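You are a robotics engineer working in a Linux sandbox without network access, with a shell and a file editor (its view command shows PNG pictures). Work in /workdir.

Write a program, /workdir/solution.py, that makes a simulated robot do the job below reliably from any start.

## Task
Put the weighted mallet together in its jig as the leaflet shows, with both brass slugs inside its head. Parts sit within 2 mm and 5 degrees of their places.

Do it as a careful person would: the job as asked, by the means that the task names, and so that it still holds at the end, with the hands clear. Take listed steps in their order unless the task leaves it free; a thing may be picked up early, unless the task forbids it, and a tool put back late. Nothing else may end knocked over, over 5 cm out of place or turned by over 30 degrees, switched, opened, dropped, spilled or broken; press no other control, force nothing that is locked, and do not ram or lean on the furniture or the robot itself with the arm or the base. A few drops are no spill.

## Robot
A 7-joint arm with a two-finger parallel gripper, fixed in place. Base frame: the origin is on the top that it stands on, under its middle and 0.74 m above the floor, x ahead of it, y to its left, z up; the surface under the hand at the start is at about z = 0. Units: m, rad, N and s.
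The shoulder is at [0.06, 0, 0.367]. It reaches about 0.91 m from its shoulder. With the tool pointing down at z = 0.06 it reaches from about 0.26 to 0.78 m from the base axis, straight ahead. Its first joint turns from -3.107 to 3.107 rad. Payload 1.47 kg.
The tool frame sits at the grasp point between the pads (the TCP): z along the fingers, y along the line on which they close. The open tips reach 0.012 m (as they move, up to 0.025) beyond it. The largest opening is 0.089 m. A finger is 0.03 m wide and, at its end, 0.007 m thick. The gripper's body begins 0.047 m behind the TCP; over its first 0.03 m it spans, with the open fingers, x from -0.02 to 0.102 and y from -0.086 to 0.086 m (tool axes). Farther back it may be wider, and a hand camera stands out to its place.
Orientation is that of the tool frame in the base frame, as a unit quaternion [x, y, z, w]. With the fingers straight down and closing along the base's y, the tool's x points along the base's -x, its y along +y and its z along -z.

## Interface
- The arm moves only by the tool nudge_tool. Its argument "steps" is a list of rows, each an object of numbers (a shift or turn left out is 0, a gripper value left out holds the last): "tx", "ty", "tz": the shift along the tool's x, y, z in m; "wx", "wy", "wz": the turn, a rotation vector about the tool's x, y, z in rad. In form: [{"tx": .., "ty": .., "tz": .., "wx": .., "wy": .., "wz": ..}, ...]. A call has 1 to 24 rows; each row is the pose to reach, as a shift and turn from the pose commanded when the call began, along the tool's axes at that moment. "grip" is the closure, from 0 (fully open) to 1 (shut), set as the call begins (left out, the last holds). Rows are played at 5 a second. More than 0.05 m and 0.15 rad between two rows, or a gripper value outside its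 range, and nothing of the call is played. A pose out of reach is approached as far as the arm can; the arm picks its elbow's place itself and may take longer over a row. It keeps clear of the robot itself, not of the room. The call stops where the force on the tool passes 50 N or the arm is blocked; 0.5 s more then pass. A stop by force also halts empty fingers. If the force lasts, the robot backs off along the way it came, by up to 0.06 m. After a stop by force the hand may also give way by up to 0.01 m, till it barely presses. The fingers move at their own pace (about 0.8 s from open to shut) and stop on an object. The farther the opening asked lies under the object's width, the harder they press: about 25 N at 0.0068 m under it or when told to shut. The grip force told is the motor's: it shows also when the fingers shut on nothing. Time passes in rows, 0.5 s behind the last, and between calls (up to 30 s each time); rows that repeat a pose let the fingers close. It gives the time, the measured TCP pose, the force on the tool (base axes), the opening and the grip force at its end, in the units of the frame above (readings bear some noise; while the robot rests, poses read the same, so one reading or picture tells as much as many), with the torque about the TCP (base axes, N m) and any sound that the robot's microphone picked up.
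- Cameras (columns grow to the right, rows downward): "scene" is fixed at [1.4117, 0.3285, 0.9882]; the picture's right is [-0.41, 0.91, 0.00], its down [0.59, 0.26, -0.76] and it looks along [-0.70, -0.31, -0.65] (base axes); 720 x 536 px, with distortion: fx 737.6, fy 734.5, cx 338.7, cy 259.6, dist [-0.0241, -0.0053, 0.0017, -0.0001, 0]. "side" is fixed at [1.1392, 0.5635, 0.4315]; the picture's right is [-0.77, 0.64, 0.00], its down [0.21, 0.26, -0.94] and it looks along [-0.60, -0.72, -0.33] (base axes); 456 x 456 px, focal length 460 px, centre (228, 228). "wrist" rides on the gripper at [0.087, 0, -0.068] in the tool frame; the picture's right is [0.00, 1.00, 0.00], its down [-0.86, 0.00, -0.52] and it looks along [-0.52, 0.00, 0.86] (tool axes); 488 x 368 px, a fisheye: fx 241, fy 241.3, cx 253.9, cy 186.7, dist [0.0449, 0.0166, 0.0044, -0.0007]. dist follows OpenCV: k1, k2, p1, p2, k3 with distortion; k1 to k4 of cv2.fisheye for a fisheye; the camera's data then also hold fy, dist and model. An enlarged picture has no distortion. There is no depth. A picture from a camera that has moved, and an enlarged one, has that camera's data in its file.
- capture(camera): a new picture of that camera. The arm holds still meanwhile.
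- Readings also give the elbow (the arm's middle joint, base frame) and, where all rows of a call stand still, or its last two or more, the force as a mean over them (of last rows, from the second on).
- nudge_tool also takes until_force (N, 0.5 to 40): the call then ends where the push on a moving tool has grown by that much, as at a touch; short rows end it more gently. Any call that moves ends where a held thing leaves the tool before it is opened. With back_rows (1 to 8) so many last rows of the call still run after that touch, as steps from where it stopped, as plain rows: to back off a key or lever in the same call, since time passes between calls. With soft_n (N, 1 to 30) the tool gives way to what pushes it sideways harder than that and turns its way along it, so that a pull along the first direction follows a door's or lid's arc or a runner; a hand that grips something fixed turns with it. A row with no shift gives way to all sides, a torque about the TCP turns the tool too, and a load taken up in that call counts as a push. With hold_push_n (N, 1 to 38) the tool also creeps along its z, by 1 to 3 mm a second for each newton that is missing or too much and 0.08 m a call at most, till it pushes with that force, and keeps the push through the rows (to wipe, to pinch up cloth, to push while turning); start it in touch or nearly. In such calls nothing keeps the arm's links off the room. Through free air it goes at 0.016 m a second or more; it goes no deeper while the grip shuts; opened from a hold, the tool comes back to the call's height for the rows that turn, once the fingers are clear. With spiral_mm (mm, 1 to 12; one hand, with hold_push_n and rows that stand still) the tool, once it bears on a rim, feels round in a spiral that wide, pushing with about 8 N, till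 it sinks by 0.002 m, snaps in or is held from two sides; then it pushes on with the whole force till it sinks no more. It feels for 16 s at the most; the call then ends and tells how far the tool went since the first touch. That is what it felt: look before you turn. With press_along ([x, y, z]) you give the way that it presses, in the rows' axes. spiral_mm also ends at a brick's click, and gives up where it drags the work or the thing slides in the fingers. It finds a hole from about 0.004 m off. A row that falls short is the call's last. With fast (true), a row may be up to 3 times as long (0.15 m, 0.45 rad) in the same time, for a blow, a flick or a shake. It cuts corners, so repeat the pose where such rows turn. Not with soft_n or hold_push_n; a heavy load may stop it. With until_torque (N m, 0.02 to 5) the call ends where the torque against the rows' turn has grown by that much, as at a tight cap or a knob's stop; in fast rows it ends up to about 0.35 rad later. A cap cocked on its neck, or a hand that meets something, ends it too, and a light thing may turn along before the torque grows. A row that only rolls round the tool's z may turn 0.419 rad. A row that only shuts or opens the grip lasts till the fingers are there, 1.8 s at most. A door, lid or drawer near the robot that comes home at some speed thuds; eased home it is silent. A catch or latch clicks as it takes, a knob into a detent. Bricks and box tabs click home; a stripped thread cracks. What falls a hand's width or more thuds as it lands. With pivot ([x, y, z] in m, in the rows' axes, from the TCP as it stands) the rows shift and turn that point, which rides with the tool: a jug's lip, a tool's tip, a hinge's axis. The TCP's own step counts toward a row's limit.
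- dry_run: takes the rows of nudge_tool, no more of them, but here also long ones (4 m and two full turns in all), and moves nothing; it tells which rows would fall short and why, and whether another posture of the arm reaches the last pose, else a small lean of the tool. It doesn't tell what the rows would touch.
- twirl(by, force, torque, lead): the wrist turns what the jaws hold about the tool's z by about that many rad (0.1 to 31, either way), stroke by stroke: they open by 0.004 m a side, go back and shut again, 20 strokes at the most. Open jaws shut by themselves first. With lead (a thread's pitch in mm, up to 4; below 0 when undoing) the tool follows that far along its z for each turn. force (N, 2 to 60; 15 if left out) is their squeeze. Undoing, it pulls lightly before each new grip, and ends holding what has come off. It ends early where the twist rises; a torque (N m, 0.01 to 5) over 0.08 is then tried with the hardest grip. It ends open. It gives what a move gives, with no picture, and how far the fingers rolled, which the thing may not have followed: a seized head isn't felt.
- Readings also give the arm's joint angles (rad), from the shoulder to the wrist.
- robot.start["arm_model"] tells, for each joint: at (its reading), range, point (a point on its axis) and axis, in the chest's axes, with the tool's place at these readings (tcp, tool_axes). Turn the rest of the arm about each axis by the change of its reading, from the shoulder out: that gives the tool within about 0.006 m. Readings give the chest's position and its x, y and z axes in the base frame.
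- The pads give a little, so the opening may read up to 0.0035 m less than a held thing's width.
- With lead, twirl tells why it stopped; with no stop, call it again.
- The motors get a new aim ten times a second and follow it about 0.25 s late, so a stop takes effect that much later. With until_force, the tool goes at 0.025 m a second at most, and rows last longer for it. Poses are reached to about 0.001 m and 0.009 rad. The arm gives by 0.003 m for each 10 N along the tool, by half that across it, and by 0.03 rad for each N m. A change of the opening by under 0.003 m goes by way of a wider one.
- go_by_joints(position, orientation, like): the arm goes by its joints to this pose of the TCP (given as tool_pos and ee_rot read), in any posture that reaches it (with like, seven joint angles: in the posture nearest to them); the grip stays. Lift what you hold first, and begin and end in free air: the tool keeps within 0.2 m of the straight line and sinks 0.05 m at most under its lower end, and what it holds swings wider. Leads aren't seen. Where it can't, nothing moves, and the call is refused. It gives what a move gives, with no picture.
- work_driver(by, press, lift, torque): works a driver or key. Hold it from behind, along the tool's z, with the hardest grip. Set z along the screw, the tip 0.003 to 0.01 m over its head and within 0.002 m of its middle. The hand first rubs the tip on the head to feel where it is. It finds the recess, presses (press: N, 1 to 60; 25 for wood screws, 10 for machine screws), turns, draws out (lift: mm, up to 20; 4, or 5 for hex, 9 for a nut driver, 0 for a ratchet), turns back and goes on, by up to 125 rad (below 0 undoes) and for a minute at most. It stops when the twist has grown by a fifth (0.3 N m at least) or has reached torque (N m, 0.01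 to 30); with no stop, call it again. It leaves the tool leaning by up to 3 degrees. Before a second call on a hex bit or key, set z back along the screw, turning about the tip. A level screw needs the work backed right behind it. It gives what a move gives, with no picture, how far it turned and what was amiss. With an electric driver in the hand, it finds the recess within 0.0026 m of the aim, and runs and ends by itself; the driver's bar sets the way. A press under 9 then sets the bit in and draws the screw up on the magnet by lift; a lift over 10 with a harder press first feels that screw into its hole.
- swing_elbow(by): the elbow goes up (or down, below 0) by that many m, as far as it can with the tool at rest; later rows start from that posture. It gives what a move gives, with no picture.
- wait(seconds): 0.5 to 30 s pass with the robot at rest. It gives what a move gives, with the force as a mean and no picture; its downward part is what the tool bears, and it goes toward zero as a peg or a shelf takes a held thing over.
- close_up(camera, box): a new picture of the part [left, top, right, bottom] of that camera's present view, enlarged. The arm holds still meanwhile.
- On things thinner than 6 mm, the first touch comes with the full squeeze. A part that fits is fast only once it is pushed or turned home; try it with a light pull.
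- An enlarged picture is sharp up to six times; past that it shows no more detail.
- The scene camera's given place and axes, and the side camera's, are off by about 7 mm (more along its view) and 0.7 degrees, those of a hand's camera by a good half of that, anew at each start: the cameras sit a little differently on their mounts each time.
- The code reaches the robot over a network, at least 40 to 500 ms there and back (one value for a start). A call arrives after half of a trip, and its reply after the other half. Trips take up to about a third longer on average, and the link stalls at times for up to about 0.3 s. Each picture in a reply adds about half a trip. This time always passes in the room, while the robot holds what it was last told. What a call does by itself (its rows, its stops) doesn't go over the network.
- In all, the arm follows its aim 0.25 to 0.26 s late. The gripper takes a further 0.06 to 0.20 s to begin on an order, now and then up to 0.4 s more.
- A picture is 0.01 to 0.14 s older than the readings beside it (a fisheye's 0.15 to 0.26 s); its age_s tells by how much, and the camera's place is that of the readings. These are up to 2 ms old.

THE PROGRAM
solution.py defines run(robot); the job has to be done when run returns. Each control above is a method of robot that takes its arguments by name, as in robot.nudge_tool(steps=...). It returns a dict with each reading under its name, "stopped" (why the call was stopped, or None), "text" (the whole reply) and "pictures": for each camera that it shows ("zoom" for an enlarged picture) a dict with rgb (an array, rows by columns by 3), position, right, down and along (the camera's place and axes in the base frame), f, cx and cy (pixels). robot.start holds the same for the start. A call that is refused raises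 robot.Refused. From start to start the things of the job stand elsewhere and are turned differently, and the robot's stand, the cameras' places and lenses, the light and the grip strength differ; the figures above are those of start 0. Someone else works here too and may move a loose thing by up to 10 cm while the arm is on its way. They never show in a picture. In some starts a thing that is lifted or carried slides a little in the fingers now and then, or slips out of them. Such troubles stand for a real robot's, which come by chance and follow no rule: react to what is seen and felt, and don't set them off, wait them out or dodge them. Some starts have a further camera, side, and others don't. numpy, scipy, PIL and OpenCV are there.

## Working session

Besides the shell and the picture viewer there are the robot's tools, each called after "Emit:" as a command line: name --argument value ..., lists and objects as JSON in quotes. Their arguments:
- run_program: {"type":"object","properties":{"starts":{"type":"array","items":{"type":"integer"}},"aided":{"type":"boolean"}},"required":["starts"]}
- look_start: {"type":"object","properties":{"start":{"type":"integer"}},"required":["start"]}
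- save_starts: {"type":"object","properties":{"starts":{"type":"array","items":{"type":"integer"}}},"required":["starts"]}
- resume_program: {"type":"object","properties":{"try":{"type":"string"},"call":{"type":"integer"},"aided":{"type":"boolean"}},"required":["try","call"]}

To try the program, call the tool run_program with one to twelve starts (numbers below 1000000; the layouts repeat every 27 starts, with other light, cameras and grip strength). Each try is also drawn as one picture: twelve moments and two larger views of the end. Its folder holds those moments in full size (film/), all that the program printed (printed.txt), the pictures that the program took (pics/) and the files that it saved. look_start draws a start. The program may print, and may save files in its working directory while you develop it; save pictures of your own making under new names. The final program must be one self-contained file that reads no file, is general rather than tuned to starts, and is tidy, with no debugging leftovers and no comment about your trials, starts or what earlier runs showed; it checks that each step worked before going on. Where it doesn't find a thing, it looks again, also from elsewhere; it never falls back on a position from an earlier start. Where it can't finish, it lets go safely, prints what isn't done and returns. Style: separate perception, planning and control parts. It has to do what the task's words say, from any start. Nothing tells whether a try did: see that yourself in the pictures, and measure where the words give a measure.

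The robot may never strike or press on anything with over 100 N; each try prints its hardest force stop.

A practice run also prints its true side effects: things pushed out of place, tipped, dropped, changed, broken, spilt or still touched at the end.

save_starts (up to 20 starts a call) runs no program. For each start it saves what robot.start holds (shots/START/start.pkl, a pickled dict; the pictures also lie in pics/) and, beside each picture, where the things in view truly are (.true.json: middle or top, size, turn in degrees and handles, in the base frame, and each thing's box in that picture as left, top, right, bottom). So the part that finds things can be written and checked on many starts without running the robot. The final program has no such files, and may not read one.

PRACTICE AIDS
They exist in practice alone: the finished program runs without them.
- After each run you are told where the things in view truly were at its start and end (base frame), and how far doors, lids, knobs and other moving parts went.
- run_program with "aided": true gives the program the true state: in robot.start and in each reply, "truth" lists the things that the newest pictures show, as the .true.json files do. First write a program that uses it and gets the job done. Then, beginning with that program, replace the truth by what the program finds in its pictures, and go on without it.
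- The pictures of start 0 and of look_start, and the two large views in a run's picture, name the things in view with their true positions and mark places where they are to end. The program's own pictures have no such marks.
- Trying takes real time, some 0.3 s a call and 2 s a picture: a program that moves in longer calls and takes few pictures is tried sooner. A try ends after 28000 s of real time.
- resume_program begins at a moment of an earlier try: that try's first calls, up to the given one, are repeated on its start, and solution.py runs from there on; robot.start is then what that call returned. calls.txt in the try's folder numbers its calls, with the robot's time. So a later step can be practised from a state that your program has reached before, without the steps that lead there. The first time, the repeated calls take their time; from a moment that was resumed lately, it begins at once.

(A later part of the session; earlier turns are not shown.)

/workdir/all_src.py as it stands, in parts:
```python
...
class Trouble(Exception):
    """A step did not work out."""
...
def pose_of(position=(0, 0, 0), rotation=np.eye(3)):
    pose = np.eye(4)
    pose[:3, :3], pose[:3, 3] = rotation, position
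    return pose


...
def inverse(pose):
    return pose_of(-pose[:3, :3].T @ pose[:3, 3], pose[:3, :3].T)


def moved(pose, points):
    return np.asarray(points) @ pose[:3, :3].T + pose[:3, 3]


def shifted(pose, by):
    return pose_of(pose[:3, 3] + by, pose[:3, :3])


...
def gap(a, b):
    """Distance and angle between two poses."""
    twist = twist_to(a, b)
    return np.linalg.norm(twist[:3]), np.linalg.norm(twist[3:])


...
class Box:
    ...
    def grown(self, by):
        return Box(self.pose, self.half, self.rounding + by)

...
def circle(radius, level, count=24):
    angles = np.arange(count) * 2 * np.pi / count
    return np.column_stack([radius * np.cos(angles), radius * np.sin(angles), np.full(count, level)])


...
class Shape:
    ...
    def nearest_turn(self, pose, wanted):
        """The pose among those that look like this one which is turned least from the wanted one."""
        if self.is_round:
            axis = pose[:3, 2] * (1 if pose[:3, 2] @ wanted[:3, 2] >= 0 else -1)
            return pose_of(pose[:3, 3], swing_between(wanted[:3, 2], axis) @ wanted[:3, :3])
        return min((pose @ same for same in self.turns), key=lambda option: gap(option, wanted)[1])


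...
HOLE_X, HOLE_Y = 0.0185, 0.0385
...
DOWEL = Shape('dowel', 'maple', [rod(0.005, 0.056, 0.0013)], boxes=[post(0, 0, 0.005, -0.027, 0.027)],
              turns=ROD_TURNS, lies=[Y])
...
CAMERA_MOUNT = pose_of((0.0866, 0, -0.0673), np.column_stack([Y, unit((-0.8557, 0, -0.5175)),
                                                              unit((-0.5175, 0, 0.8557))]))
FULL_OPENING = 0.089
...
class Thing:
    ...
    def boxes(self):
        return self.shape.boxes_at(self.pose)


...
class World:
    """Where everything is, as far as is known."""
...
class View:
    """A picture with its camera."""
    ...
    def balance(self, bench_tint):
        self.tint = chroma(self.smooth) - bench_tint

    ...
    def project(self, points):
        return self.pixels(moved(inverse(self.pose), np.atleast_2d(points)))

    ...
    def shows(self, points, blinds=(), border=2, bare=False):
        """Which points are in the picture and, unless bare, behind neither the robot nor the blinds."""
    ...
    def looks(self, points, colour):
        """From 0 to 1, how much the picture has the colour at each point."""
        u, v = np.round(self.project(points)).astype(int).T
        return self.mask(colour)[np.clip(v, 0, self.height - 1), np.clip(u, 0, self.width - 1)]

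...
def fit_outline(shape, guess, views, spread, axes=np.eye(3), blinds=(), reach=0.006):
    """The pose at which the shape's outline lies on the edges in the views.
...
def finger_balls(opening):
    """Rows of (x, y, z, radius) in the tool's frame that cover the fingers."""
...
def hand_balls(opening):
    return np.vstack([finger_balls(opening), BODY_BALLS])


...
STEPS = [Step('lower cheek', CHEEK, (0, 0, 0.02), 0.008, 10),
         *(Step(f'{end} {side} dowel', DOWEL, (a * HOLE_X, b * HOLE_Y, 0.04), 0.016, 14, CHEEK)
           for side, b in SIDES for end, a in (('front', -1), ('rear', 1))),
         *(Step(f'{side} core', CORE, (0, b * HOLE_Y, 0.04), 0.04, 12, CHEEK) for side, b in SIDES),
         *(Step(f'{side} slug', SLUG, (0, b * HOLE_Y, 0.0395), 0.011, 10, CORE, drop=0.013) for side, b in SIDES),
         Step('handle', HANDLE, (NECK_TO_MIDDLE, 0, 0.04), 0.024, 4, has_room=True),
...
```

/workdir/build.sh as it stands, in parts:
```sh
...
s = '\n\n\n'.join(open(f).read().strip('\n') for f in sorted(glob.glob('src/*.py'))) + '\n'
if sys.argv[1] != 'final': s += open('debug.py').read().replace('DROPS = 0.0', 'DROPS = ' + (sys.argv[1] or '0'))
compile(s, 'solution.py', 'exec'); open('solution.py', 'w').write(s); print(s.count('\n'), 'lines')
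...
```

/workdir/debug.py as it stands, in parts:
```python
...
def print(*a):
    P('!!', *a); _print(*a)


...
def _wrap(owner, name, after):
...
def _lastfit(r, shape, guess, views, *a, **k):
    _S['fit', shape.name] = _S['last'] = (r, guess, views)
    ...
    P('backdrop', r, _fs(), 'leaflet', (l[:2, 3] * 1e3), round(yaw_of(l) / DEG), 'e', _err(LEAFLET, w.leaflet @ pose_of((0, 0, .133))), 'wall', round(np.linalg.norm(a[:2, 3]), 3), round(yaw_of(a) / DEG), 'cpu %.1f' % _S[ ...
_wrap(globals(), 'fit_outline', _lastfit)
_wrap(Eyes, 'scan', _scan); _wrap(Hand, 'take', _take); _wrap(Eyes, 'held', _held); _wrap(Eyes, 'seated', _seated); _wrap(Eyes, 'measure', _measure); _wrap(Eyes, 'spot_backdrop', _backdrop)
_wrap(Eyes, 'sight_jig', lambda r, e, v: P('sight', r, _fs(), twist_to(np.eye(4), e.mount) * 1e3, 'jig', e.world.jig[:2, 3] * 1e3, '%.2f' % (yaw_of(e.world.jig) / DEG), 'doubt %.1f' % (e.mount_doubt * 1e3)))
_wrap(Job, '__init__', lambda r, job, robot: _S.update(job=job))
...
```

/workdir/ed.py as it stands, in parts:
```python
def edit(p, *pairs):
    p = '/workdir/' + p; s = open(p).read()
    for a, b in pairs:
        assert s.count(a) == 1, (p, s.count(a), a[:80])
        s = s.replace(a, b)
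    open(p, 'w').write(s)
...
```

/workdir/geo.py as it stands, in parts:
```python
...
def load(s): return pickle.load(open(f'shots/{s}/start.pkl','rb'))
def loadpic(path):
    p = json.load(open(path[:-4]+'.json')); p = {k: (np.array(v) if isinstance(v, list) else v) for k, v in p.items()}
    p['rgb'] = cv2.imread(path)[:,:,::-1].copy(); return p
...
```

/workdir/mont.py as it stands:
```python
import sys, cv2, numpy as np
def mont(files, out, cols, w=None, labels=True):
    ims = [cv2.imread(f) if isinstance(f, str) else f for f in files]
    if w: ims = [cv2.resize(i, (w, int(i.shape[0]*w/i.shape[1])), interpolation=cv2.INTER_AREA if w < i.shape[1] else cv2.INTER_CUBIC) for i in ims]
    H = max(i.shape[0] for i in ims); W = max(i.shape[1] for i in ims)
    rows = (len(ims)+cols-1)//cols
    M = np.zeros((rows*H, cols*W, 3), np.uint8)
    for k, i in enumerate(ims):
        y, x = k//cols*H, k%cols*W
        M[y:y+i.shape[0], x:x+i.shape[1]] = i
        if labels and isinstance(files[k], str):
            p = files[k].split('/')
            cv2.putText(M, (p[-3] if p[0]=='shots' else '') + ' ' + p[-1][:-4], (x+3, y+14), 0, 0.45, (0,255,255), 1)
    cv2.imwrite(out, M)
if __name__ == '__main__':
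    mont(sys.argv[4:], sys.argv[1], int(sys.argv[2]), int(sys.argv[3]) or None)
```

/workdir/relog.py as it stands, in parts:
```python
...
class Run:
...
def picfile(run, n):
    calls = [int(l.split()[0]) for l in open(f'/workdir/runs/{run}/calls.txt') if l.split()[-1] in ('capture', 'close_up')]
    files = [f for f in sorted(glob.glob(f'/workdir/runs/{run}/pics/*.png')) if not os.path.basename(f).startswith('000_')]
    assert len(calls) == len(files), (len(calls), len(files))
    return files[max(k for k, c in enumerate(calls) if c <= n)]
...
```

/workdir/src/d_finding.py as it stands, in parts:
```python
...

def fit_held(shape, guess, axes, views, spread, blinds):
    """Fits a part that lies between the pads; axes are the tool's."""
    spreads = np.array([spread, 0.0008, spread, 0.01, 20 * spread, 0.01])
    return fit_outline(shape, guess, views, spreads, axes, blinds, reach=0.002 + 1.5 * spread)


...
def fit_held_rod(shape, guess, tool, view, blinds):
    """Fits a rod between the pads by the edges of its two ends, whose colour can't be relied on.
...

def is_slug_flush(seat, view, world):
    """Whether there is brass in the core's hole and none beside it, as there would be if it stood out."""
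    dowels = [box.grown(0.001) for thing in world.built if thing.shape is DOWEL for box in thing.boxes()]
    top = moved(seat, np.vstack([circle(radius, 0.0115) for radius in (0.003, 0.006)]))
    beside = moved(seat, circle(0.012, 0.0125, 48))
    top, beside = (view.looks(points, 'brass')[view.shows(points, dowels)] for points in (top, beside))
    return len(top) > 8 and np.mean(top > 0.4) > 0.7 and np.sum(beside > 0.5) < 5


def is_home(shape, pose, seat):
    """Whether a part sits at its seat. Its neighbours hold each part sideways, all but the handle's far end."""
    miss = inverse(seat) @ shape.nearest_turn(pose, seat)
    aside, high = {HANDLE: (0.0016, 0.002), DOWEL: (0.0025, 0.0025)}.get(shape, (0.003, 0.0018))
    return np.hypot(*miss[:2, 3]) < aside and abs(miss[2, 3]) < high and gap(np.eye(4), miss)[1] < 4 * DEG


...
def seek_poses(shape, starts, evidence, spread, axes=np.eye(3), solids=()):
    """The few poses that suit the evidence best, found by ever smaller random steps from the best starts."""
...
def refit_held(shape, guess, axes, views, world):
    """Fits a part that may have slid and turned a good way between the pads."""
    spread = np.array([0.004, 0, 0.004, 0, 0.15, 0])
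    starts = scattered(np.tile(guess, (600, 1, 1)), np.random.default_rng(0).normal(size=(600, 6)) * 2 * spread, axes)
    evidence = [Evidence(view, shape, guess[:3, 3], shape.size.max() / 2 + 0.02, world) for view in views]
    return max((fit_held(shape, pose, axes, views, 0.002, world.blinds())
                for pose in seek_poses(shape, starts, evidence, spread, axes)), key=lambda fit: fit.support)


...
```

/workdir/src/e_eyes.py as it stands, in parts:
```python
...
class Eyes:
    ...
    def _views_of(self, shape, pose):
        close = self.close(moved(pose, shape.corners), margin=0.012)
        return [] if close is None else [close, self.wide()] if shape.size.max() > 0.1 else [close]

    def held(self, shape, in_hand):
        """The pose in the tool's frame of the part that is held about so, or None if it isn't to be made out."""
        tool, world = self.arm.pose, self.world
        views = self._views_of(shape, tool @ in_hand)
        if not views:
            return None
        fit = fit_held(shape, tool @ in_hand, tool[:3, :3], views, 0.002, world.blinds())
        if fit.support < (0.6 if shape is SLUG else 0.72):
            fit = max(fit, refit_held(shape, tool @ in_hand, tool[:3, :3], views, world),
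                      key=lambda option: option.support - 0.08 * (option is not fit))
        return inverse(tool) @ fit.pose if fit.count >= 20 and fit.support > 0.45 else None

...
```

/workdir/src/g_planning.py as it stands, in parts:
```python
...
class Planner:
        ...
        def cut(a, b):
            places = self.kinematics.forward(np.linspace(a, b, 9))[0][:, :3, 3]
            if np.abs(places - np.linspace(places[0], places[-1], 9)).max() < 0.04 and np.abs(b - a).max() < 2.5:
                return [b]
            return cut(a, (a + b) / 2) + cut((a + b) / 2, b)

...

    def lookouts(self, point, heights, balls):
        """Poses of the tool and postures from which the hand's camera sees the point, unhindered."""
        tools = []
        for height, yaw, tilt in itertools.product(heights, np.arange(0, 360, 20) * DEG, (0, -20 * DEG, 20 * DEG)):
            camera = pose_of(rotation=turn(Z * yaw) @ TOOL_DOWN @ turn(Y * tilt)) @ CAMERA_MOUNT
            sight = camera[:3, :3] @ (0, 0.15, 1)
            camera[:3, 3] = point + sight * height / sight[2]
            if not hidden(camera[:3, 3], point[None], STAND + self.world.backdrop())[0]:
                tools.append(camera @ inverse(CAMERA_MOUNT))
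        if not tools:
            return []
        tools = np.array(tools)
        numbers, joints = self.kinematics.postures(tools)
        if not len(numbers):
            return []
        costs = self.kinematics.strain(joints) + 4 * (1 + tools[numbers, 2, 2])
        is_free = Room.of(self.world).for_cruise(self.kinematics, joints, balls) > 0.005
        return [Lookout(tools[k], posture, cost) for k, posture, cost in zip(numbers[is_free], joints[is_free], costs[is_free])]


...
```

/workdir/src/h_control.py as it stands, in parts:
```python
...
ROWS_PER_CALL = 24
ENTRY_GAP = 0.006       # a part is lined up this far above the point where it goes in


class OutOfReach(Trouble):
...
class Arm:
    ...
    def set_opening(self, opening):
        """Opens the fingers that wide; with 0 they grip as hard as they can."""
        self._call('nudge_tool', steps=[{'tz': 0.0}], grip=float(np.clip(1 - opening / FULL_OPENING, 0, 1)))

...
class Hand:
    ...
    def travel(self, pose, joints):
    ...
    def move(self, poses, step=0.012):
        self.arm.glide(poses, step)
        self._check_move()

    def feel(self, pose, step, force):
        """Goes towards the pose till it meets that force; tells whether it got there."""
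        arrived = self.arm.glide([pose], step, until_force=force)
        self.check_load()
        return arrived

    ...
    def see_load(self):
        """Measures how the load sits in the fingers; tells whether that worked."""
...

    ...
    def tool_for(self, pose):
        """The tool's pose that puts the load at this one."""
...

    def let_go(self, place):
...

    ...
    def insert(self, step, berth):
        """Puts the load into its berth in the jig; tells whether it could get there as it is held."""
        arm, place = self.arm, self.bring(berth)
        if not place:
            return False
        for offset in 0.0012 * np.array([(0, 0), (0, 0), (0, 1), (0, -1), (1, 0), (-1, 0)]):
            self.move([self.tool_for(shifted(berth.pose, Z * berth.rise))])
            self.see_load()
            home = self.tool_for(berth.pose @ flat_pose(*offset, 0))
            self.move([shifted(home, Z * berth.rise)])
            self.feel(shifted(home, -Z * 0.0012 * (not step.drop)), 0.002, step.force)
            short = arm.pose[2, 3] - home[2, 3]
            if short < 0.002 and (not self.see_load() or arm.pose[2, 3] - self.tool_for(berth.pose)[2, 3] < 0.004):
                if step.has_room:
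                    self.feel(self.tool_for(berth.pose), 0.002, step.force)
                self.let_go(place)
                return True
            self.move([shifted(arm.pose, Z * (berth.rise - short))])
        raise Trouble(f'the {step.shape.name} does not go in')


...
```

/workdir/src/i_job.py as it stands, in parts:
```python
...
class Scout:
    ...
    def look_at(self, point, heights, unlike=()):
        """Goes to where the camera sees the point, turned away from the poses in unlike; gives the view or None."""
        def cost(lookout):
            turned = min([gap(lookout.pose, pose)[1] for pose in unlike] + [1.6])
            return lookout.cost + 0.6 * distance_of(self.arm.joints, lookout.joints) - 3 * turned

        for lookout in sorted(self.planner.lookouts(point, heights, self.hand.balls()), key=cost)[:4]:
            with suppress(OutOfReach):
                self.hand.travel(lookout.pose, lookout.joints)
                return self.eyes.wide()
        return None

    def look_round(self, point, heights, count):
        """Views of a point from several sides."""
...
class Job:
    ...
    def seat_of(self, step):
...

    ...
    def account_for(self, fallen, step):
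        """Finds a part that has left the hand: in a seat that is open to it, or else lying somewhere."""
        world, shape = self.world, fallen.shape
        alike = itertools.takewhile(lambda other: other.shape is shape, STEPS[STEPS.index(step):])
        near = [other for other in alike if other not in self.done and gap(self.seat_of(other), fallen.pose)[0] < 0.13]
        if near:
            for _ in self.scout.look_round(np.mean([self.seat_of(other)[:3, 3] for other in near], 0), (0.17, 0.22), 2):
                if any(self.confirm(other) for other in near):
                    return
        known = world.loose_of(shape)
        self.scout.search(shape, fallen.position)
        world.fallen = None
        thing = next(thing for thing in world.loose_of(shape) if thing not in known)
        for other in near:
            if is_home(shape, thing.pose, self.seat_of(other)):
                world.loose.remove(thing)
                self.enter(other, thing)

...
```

```bash
cd /workdir && cat dev.py | head -40; cat > t_slug.py <<'E'
from relog import *
import re
cases = []
for run in ['016_start0','016_start11','016_start3','016_start4','016_start5','016_start7','016_start9','013_start1','013_start2'] + sys.argv[1:]:
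    R = Run(run); lines = open(R.dir + '/dbg.txt').read().split('\n')
    e = [e for e in R.log if e['tag'] == 'seated' and e['shape'] == 'core'][-1]
    given, pose, blinds, focal = e['views'][0]
    G = e['tool'] @ CAMERA_MOUNT; mount = inverse(G) @ pose @ inverse(given) @ G
    jig = e['guess'] @ inverse(pose_of((0, HOLE_Y, 0.04)))
    w = World(); w.jig = jig; w.built = [Thing(s.shape, jig @ pose_of(s.place)) for s in STEPS[:7]]
    for l in lines:
        m = re.match(r'\[(\d+) .*seated slug (\w+)', l)
        if not m: continue
        f = picfile(run, int(m[1])); v = View(loadpic(f))
        # tool pose is not logged here: camera position is the same as that of the wide lens
        cands = [(jig @ pose_of(s.place)) for s in STEPS[7:9]]
        k = int(np.argmin([np.linalg.norm(v.project(c[:3, 3])[0] - (v.width / 2, v.height / 2)) for c in cands]))
        cases.append((run, int(m[1]), m[2], f, k, cands[k], mount, w, e['tint']))
print(len(cases)); pickle.dump([(a, b, c, d, k, s, m, w.jig, t) for a, b, c, d, k, s, m, w, t in cases], open('slugcases.pkl', 'wb'))
print(json.load(open(cases[0][3][:-4] + '.json')))
E
python3 t_slug.py; sed -n 1,3p runs/016_start0/calls.txt; ls runs/016_start0
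```

```text
import glob, json, pickle, sys, time
SRC = ''.join(open(f).read() + '\n\n' for f in sorted(glob.glob('/workdir/src/*.py')))
exec(compile(SRC, '/workdir/all_src.py', 'exec')); open('/workdir/all_src.py', 'w').write(SRC)
from geo import loadpic, load
from mont import mont
np.set_printoptions(precision=4, suppress=True, linewidth=200)
def draw(view, shape, pose, blinds=(), im=None, scale=1, reach=3):
    if im is None: im = cv2.resize(view.rgb[:,:,::-1].astype(np.uint8), None, fx=scale, fy=scale, interpolation=cv2.INTER_CUBIC)
    o = outline_of(shape, pose, view, blinds)
    if not len(o.points): return im
    off, found = find_edges(view, o, shape.colour, reach)
    for p, d, f in zip(o.pixels, off, found):
        cv2.circle(im, tuple(int(round(c)) for c in ((p+0.5)*scale-0.5)*4), 4, (0,255,0) if f and abs(d) < 1.5 else (0,0,255), -1, cv2.LINE_AA, 2)
    return im
32
{'position': [0.6018, -0.1355, 0.1843], 'right': [-0.001, -1.0, -0.0039], 'down': [-0.8476, -0.0013, 0.5306], 'along': [-0.5306, 0.0038, -0.8476], 'f': 1519.5, 'cx': 217.0, 'cy': 313.2, 'age_s': 0.23}
1 1.8 s nudge_tool
2 9.6 s go_by_joints
3 10.8 s wait
calls.txt
dbg.txt
film
film.png
log.pkl
pics
printed.txt
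solution.py
```

```bash
cd /workdir && cat > t_slug2.py <<'E'
from relog import *
cases = pickle.load(open('slugcases.pkl', 'rb')); ims = []
for run, n, said, f, k, seat, mount, jig, tint in cases:
    v = View(loadpic(f)); v.pose = v.given_pose @ mount; v.balance(tint); v.is_enlarged = True
    im = v.rgb[:, :, ::-1].astype(np.uint8).copy()
    c = v.project(moved(seat, Z * 0.0115))[0]; r = 0.02 * v.focal[0] / np.linalg.norm(seat[:3, 3] - v.eye)
    for p in v.project(moved(seat, circle(0.0094, 0.012, 24))): cv2.circle(im, tuple(int(x) for x in p), 1, (0, 255, 0), -1)
    M = np.array([[80 / r, 0, 80 - c[0] * 80 / r], [0, 80 / r, 80 - c[1] * 80 / r]]); im = cv2.warpAffine(im, M, (160, 160))
    cv2.putText(im, f'{run[9:]} {n} {said[0]} s{k}', (2, 12), 0, 0.4, (255, 255, 255), 1); ims.append(im)
cv2.imwrite('v/slugs.png', np.vstack([np.hstack(ims[k:k + 8]) for k in range(0, 32, 8)]))
E
python3 t_slug2.py
```

```text
(no output)
```

View /workdir/v/slugs.png

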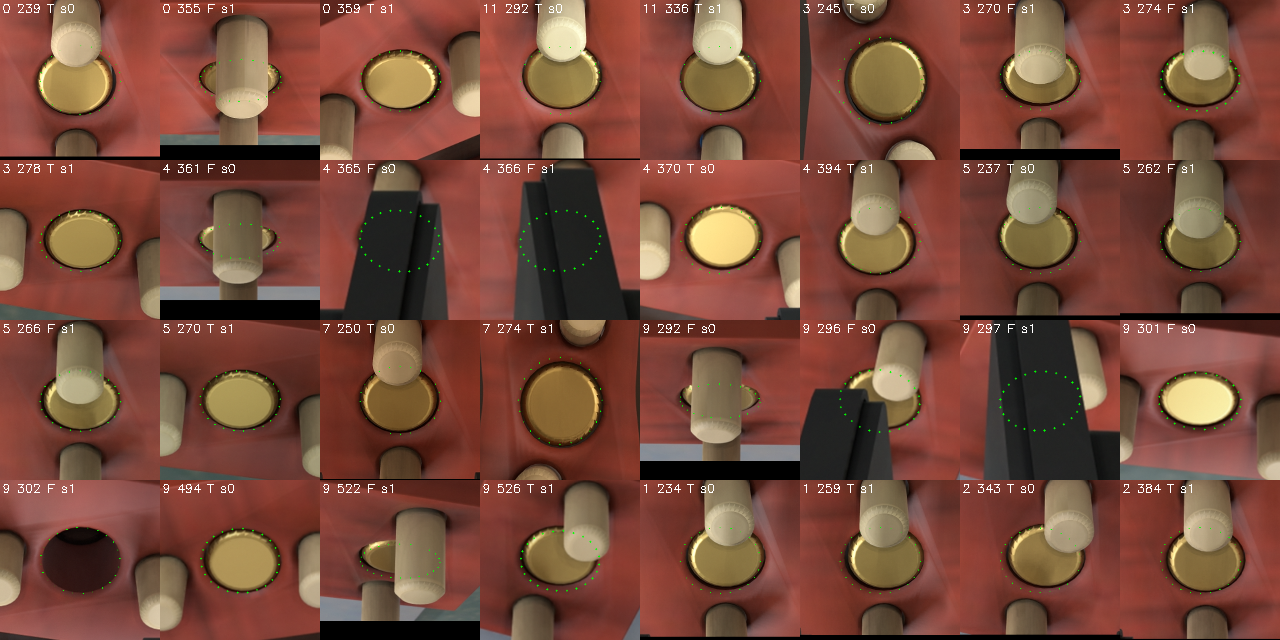

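```bash
cd /workdir && cat > /tmp/e1.py <<'E'
import sys; sys.path.insert(0, '/workdir')
from ed import *
cut('src/d_finding.py', 'def is_slug_flush', 'def is_home', '''def is_slug_flush(seat, view, world):
    """Whether there is brass in the core's hole and none beside it, as there would be if it stood out."""
    dowels = [box.grown(0.0015) for thing in world.built if thing.shape is DOWEL for box in thing.boxes()]
    top = moved(seat, np.vstack([circle(radius, 0.0115) for radius in (0.003, 0.0055, 0.0075)]))
    beside = moved(seat, circle(0.012, 0.0125, 48))
    top, beside = (view.looks(points, colour)[view.shows(points, dowels)]
                   for points, colour in ((top, 'yellowish'), (beside, 'brass')))
    return len(top) > 14 and np.mean(top > 0.4) > 0.7 and np.sum(beside > 0.5) < 6


''')
edit('src/d_finding.py',
('''def fit_held(shape, guess, axes, views, spread, blinds):
    """Fits a part that lies between the pads; axes are the tool's."""
    spreads = np.array([spread, 0.0008, spread, 0.01, 20 * spread, 0.01])
    return fit_outline(shape, guess, views, spreads, axes, blinds, reach=0.002 + 1.5 * spread)
''', '''def fit_between_pads(shape, guess, axes, views, blinds):
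    """Fits a part that lies nearly as guessed between the pads; axes are the tool's."""
    return fit_outline(shape, guess, views, np.array([0.002, 0.0008, 0.002, 0.01, 0.04, 0.01]), axes, blinds, 0.005)
'''),
('''    return max((fit_held(shape, pose, axes, views, 0.002, world.blinds())
                for pose in seek_poses(shape, starts, evidence, spread, axes)), key=lambda fit: fit.support)
''', '''    return max((fit_between_pads(shape, pose, axes, views, world.blinds())
                for pose in seek_poses(shape, starts, evidence, spread, axes)), key=lambda fit: fit.support)


def fit_held(shape, guess, tool, views, world):
    """Fits a part in the hand, which may have slid and turned between the pads."""
    if shape.is_round and abs(guess[:3, 2] @ tool[:3, 1]) < 0.5:
        fit = fit_held_rod(shape, guess, tool, views[0], world.blinds())
        is_far = np.any(np.array(gap(guess, fit.pose)) > (0.001, 0.03))
        return fit_held_rod(shape, fit.pose, tool, views[0], world.blinds()) if is_far else fit
    fit = fit_between_pads(shape, guess, tool[:3, :3], views, world.blinds())
    if fit.support > 0.72 or shape.is_round:
        return fit
    wider = refit_held(shape, guess, tool[:3, :3], views, world)
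    return wider if wider.support > fit.support + 0.08 else fit
'''))
cut('src/e_eyes.py', '        tool, world = self.arm.pose, self.world\n        views = self._views_of(shape, tool @ in_hand)', '        return inverse(tool) @ fit.pose', '''        tool = self.arm.pose
        views = self._views_of(shape, tool @ in_hand)
        if not views:
            return None
        fit = fit_held(shape, tool @ in_hand, tool, views, self.world)
''')
edit('src/h_control.py',
('''ENTRY_GAP = 0.006       # a part is lined up this far above the point where it goes in
''', '''ENTRY_GAP = 0.006       # a part is lined up this far above the point where it goes in
ENGAGED = 0.006         # a part that is in this deep is never pulled out again: it would take others along
'''),
('''            short = arm.pose[2, 3] - home[2, 3]
            if short < 0.002 and (not self.see_load() or arm.pose[2, 3] - self.tool_for(berth.pose)[2, 3] < 0.004):
                if step.has_room:
                    self.feel(self.tool_for(berth.pose), 0.002, step.force)
                self.let_go(place)
                return True
            self.move([shifted(arm.pose, Z * (berth.rise - short))])
        raise Trouble(f'the {step.shape.name} does not go in')
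''', '''            if not step.shape.is_round:
                self.see_load()
            if self._height_over(berth) < max(step.depth - ENGAGED, 0.004):
                if step.has_room:
                    self.feel(self.tool_for(berth.pose), 0.002, step.force)
                self.let_go(place)
                return True
            self.move([shifted(arm.pose, Z * (home[2, 3] + berth.rise - arm.pose[2, 3]))])
        raise Trouble(f'the {step.shape.name} does not go in')

    def _height_over(self, berth):
        """How far the load's highest corner is above the place that it has at the berth."""
        shape = self.load.shape
        pose = shape.nearest_turn(self.arm.pose @ self.load.pose, berth.pose)
        return np.max(moved(pose, shape.corners)[:, 2] - moved(berth.pose, shape.corners)[:, 2])
'''))
edit('src/g_planning.py',
('''    def lookouts(self, point, heights, balls):
        """Poses of the tool and postures from which the hand's camera sees the point, unhindered."""
        tools = []
''', '''    def lookouts(self, point, heights):
        """Poses of the empty hand and postures from which its camera sees the point, unhindered."""
        tools, balls = [], np.vstack([finger_balls(0), hand_balls(FULL_OPENING)])
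'''))
edit('src/i_job.py',
('''self.planner.lookouts(point, heights, self.hand.balls()), key=cost)[:4]:
            with suppress(OutOfReach):
                self.hand.travel(lookout.pose, lookout.joints)
''', '''self.planner.lookouts(point, heights), key=cost)[:4]:
            with suppress(OutOfReach):
                self.hand.travel(lookout.pose, lookout.joints)
                if self.arm.opening < FULL_OPENING - 0.005:
                    self.arm.set_opening(FULL_OPENING)
'''),
('''            for _ in self.scout.look_round(np.mean([self.seat_of(other)[:3, 3] for other in near], 0), (0.17, 0.22), 2):
''', '''            middle = np.mean([self.seat_of(other)[:3, 3] for other in near], 0)
            for _ in self.scout.look_round(middle, (0.17, 0.22), 3):
'''))
edit('debug.py',
("_wrap(globals(), 'fit_outline', _lastfit)\n", "_wrap(globals(), 'fit_outline', _lastfit)\n_wrap(globals(), 'fit_held', lambda r, shape, guess, tool, views, w: _lastfit(r, shape, guess, views))\n"))
E
python3 /tmp/e1.py && ./build.sh 0 && cat > t_slug3.py <<'E'
from relog import *
cases = pickle.load(open('slugcases.pkl', 'rb'))
for run, n, said, f, k, seat, mount, jig, tint in cases:
    v = View(loadpic(f)); v.pose = v.given_pose @ mount; v.balance(tint); v.is_enlarged = True
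    w = World(); w.jig = jig; w.built = [Thing(s.shape, jig @ pose_of(s.place)) for s in STEPS[:7]]
    dowels = [box.grown(0.0015) for thing in w.built if thing.shape is DOWEL for box in thing.boxes()]
    top = moved(seat, np.vstack([circle(radius, 0.0115) for radius in (0.003, 0.0055, 0.0075)])); beside = moved(seat, circle(0.012, 0.0125, 48))
    top, beside = (v.looks(points, colour)[v.shows(points, dowels)] for points, colour in ((top, 'yellowish'), (beside, 'brass')))
    print(run[9:], n, said[0], is_slug_flush(seat, v, w), len(top), round(np.mean(top > .4), 2) if len(top) else '-', np.sum(beside > .5), end=' | ')
E
python3 t_slug3.py
```

```text
2549 lines
0 239 T True 34 1.0 0 | 0 355 F False 1 1.0 0 | 0 359 T True 72 1.0 0 | 11 292 T True 34 1.0 0 | 11 336 T True 35 1.0 0 | 3 245 T True 72 0.96 0 | 3 270 F False 0 - 0 | 3 274 F False 10 1.0 0 | 3 278 T True 72 1.0 0 | 4 361 F False 0 - 0 | 4 365 F False 12 0.0 0 | 4 366 F False 19 0.0 0 | 4 370 T True 72 1.0 0 | 4 394 T True 27 1.0 0 | 5 237 T True 28 1.0 0 | 5 262 F False 7 1.0 0 | 5 266 F False 4 1.0 0 | 5 270 T True 72 1.0 0 | 7 250 T True 34 1.0 0 | 7 274 T True 72 1.0 0 | 9 292 F False 2 1.0 0 | 9 296 F False 17 0.24 0 | 9 297 F False 40 0.0 0 | 9 301 F True 72 1.0 0 | 9 302 F False 72 0.0 0 | 9 494 T True 72 1.0 0 | 9 522 F False 14 1.0 2 | 9 526 T True 27 1.0 0 | 1 234 T True 27 0.81 0 | 1 259 T True 26 0.92 0 | 2 343 T True 30 0.83 0 | 2 384 T True 29 1.0 0 | 
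```

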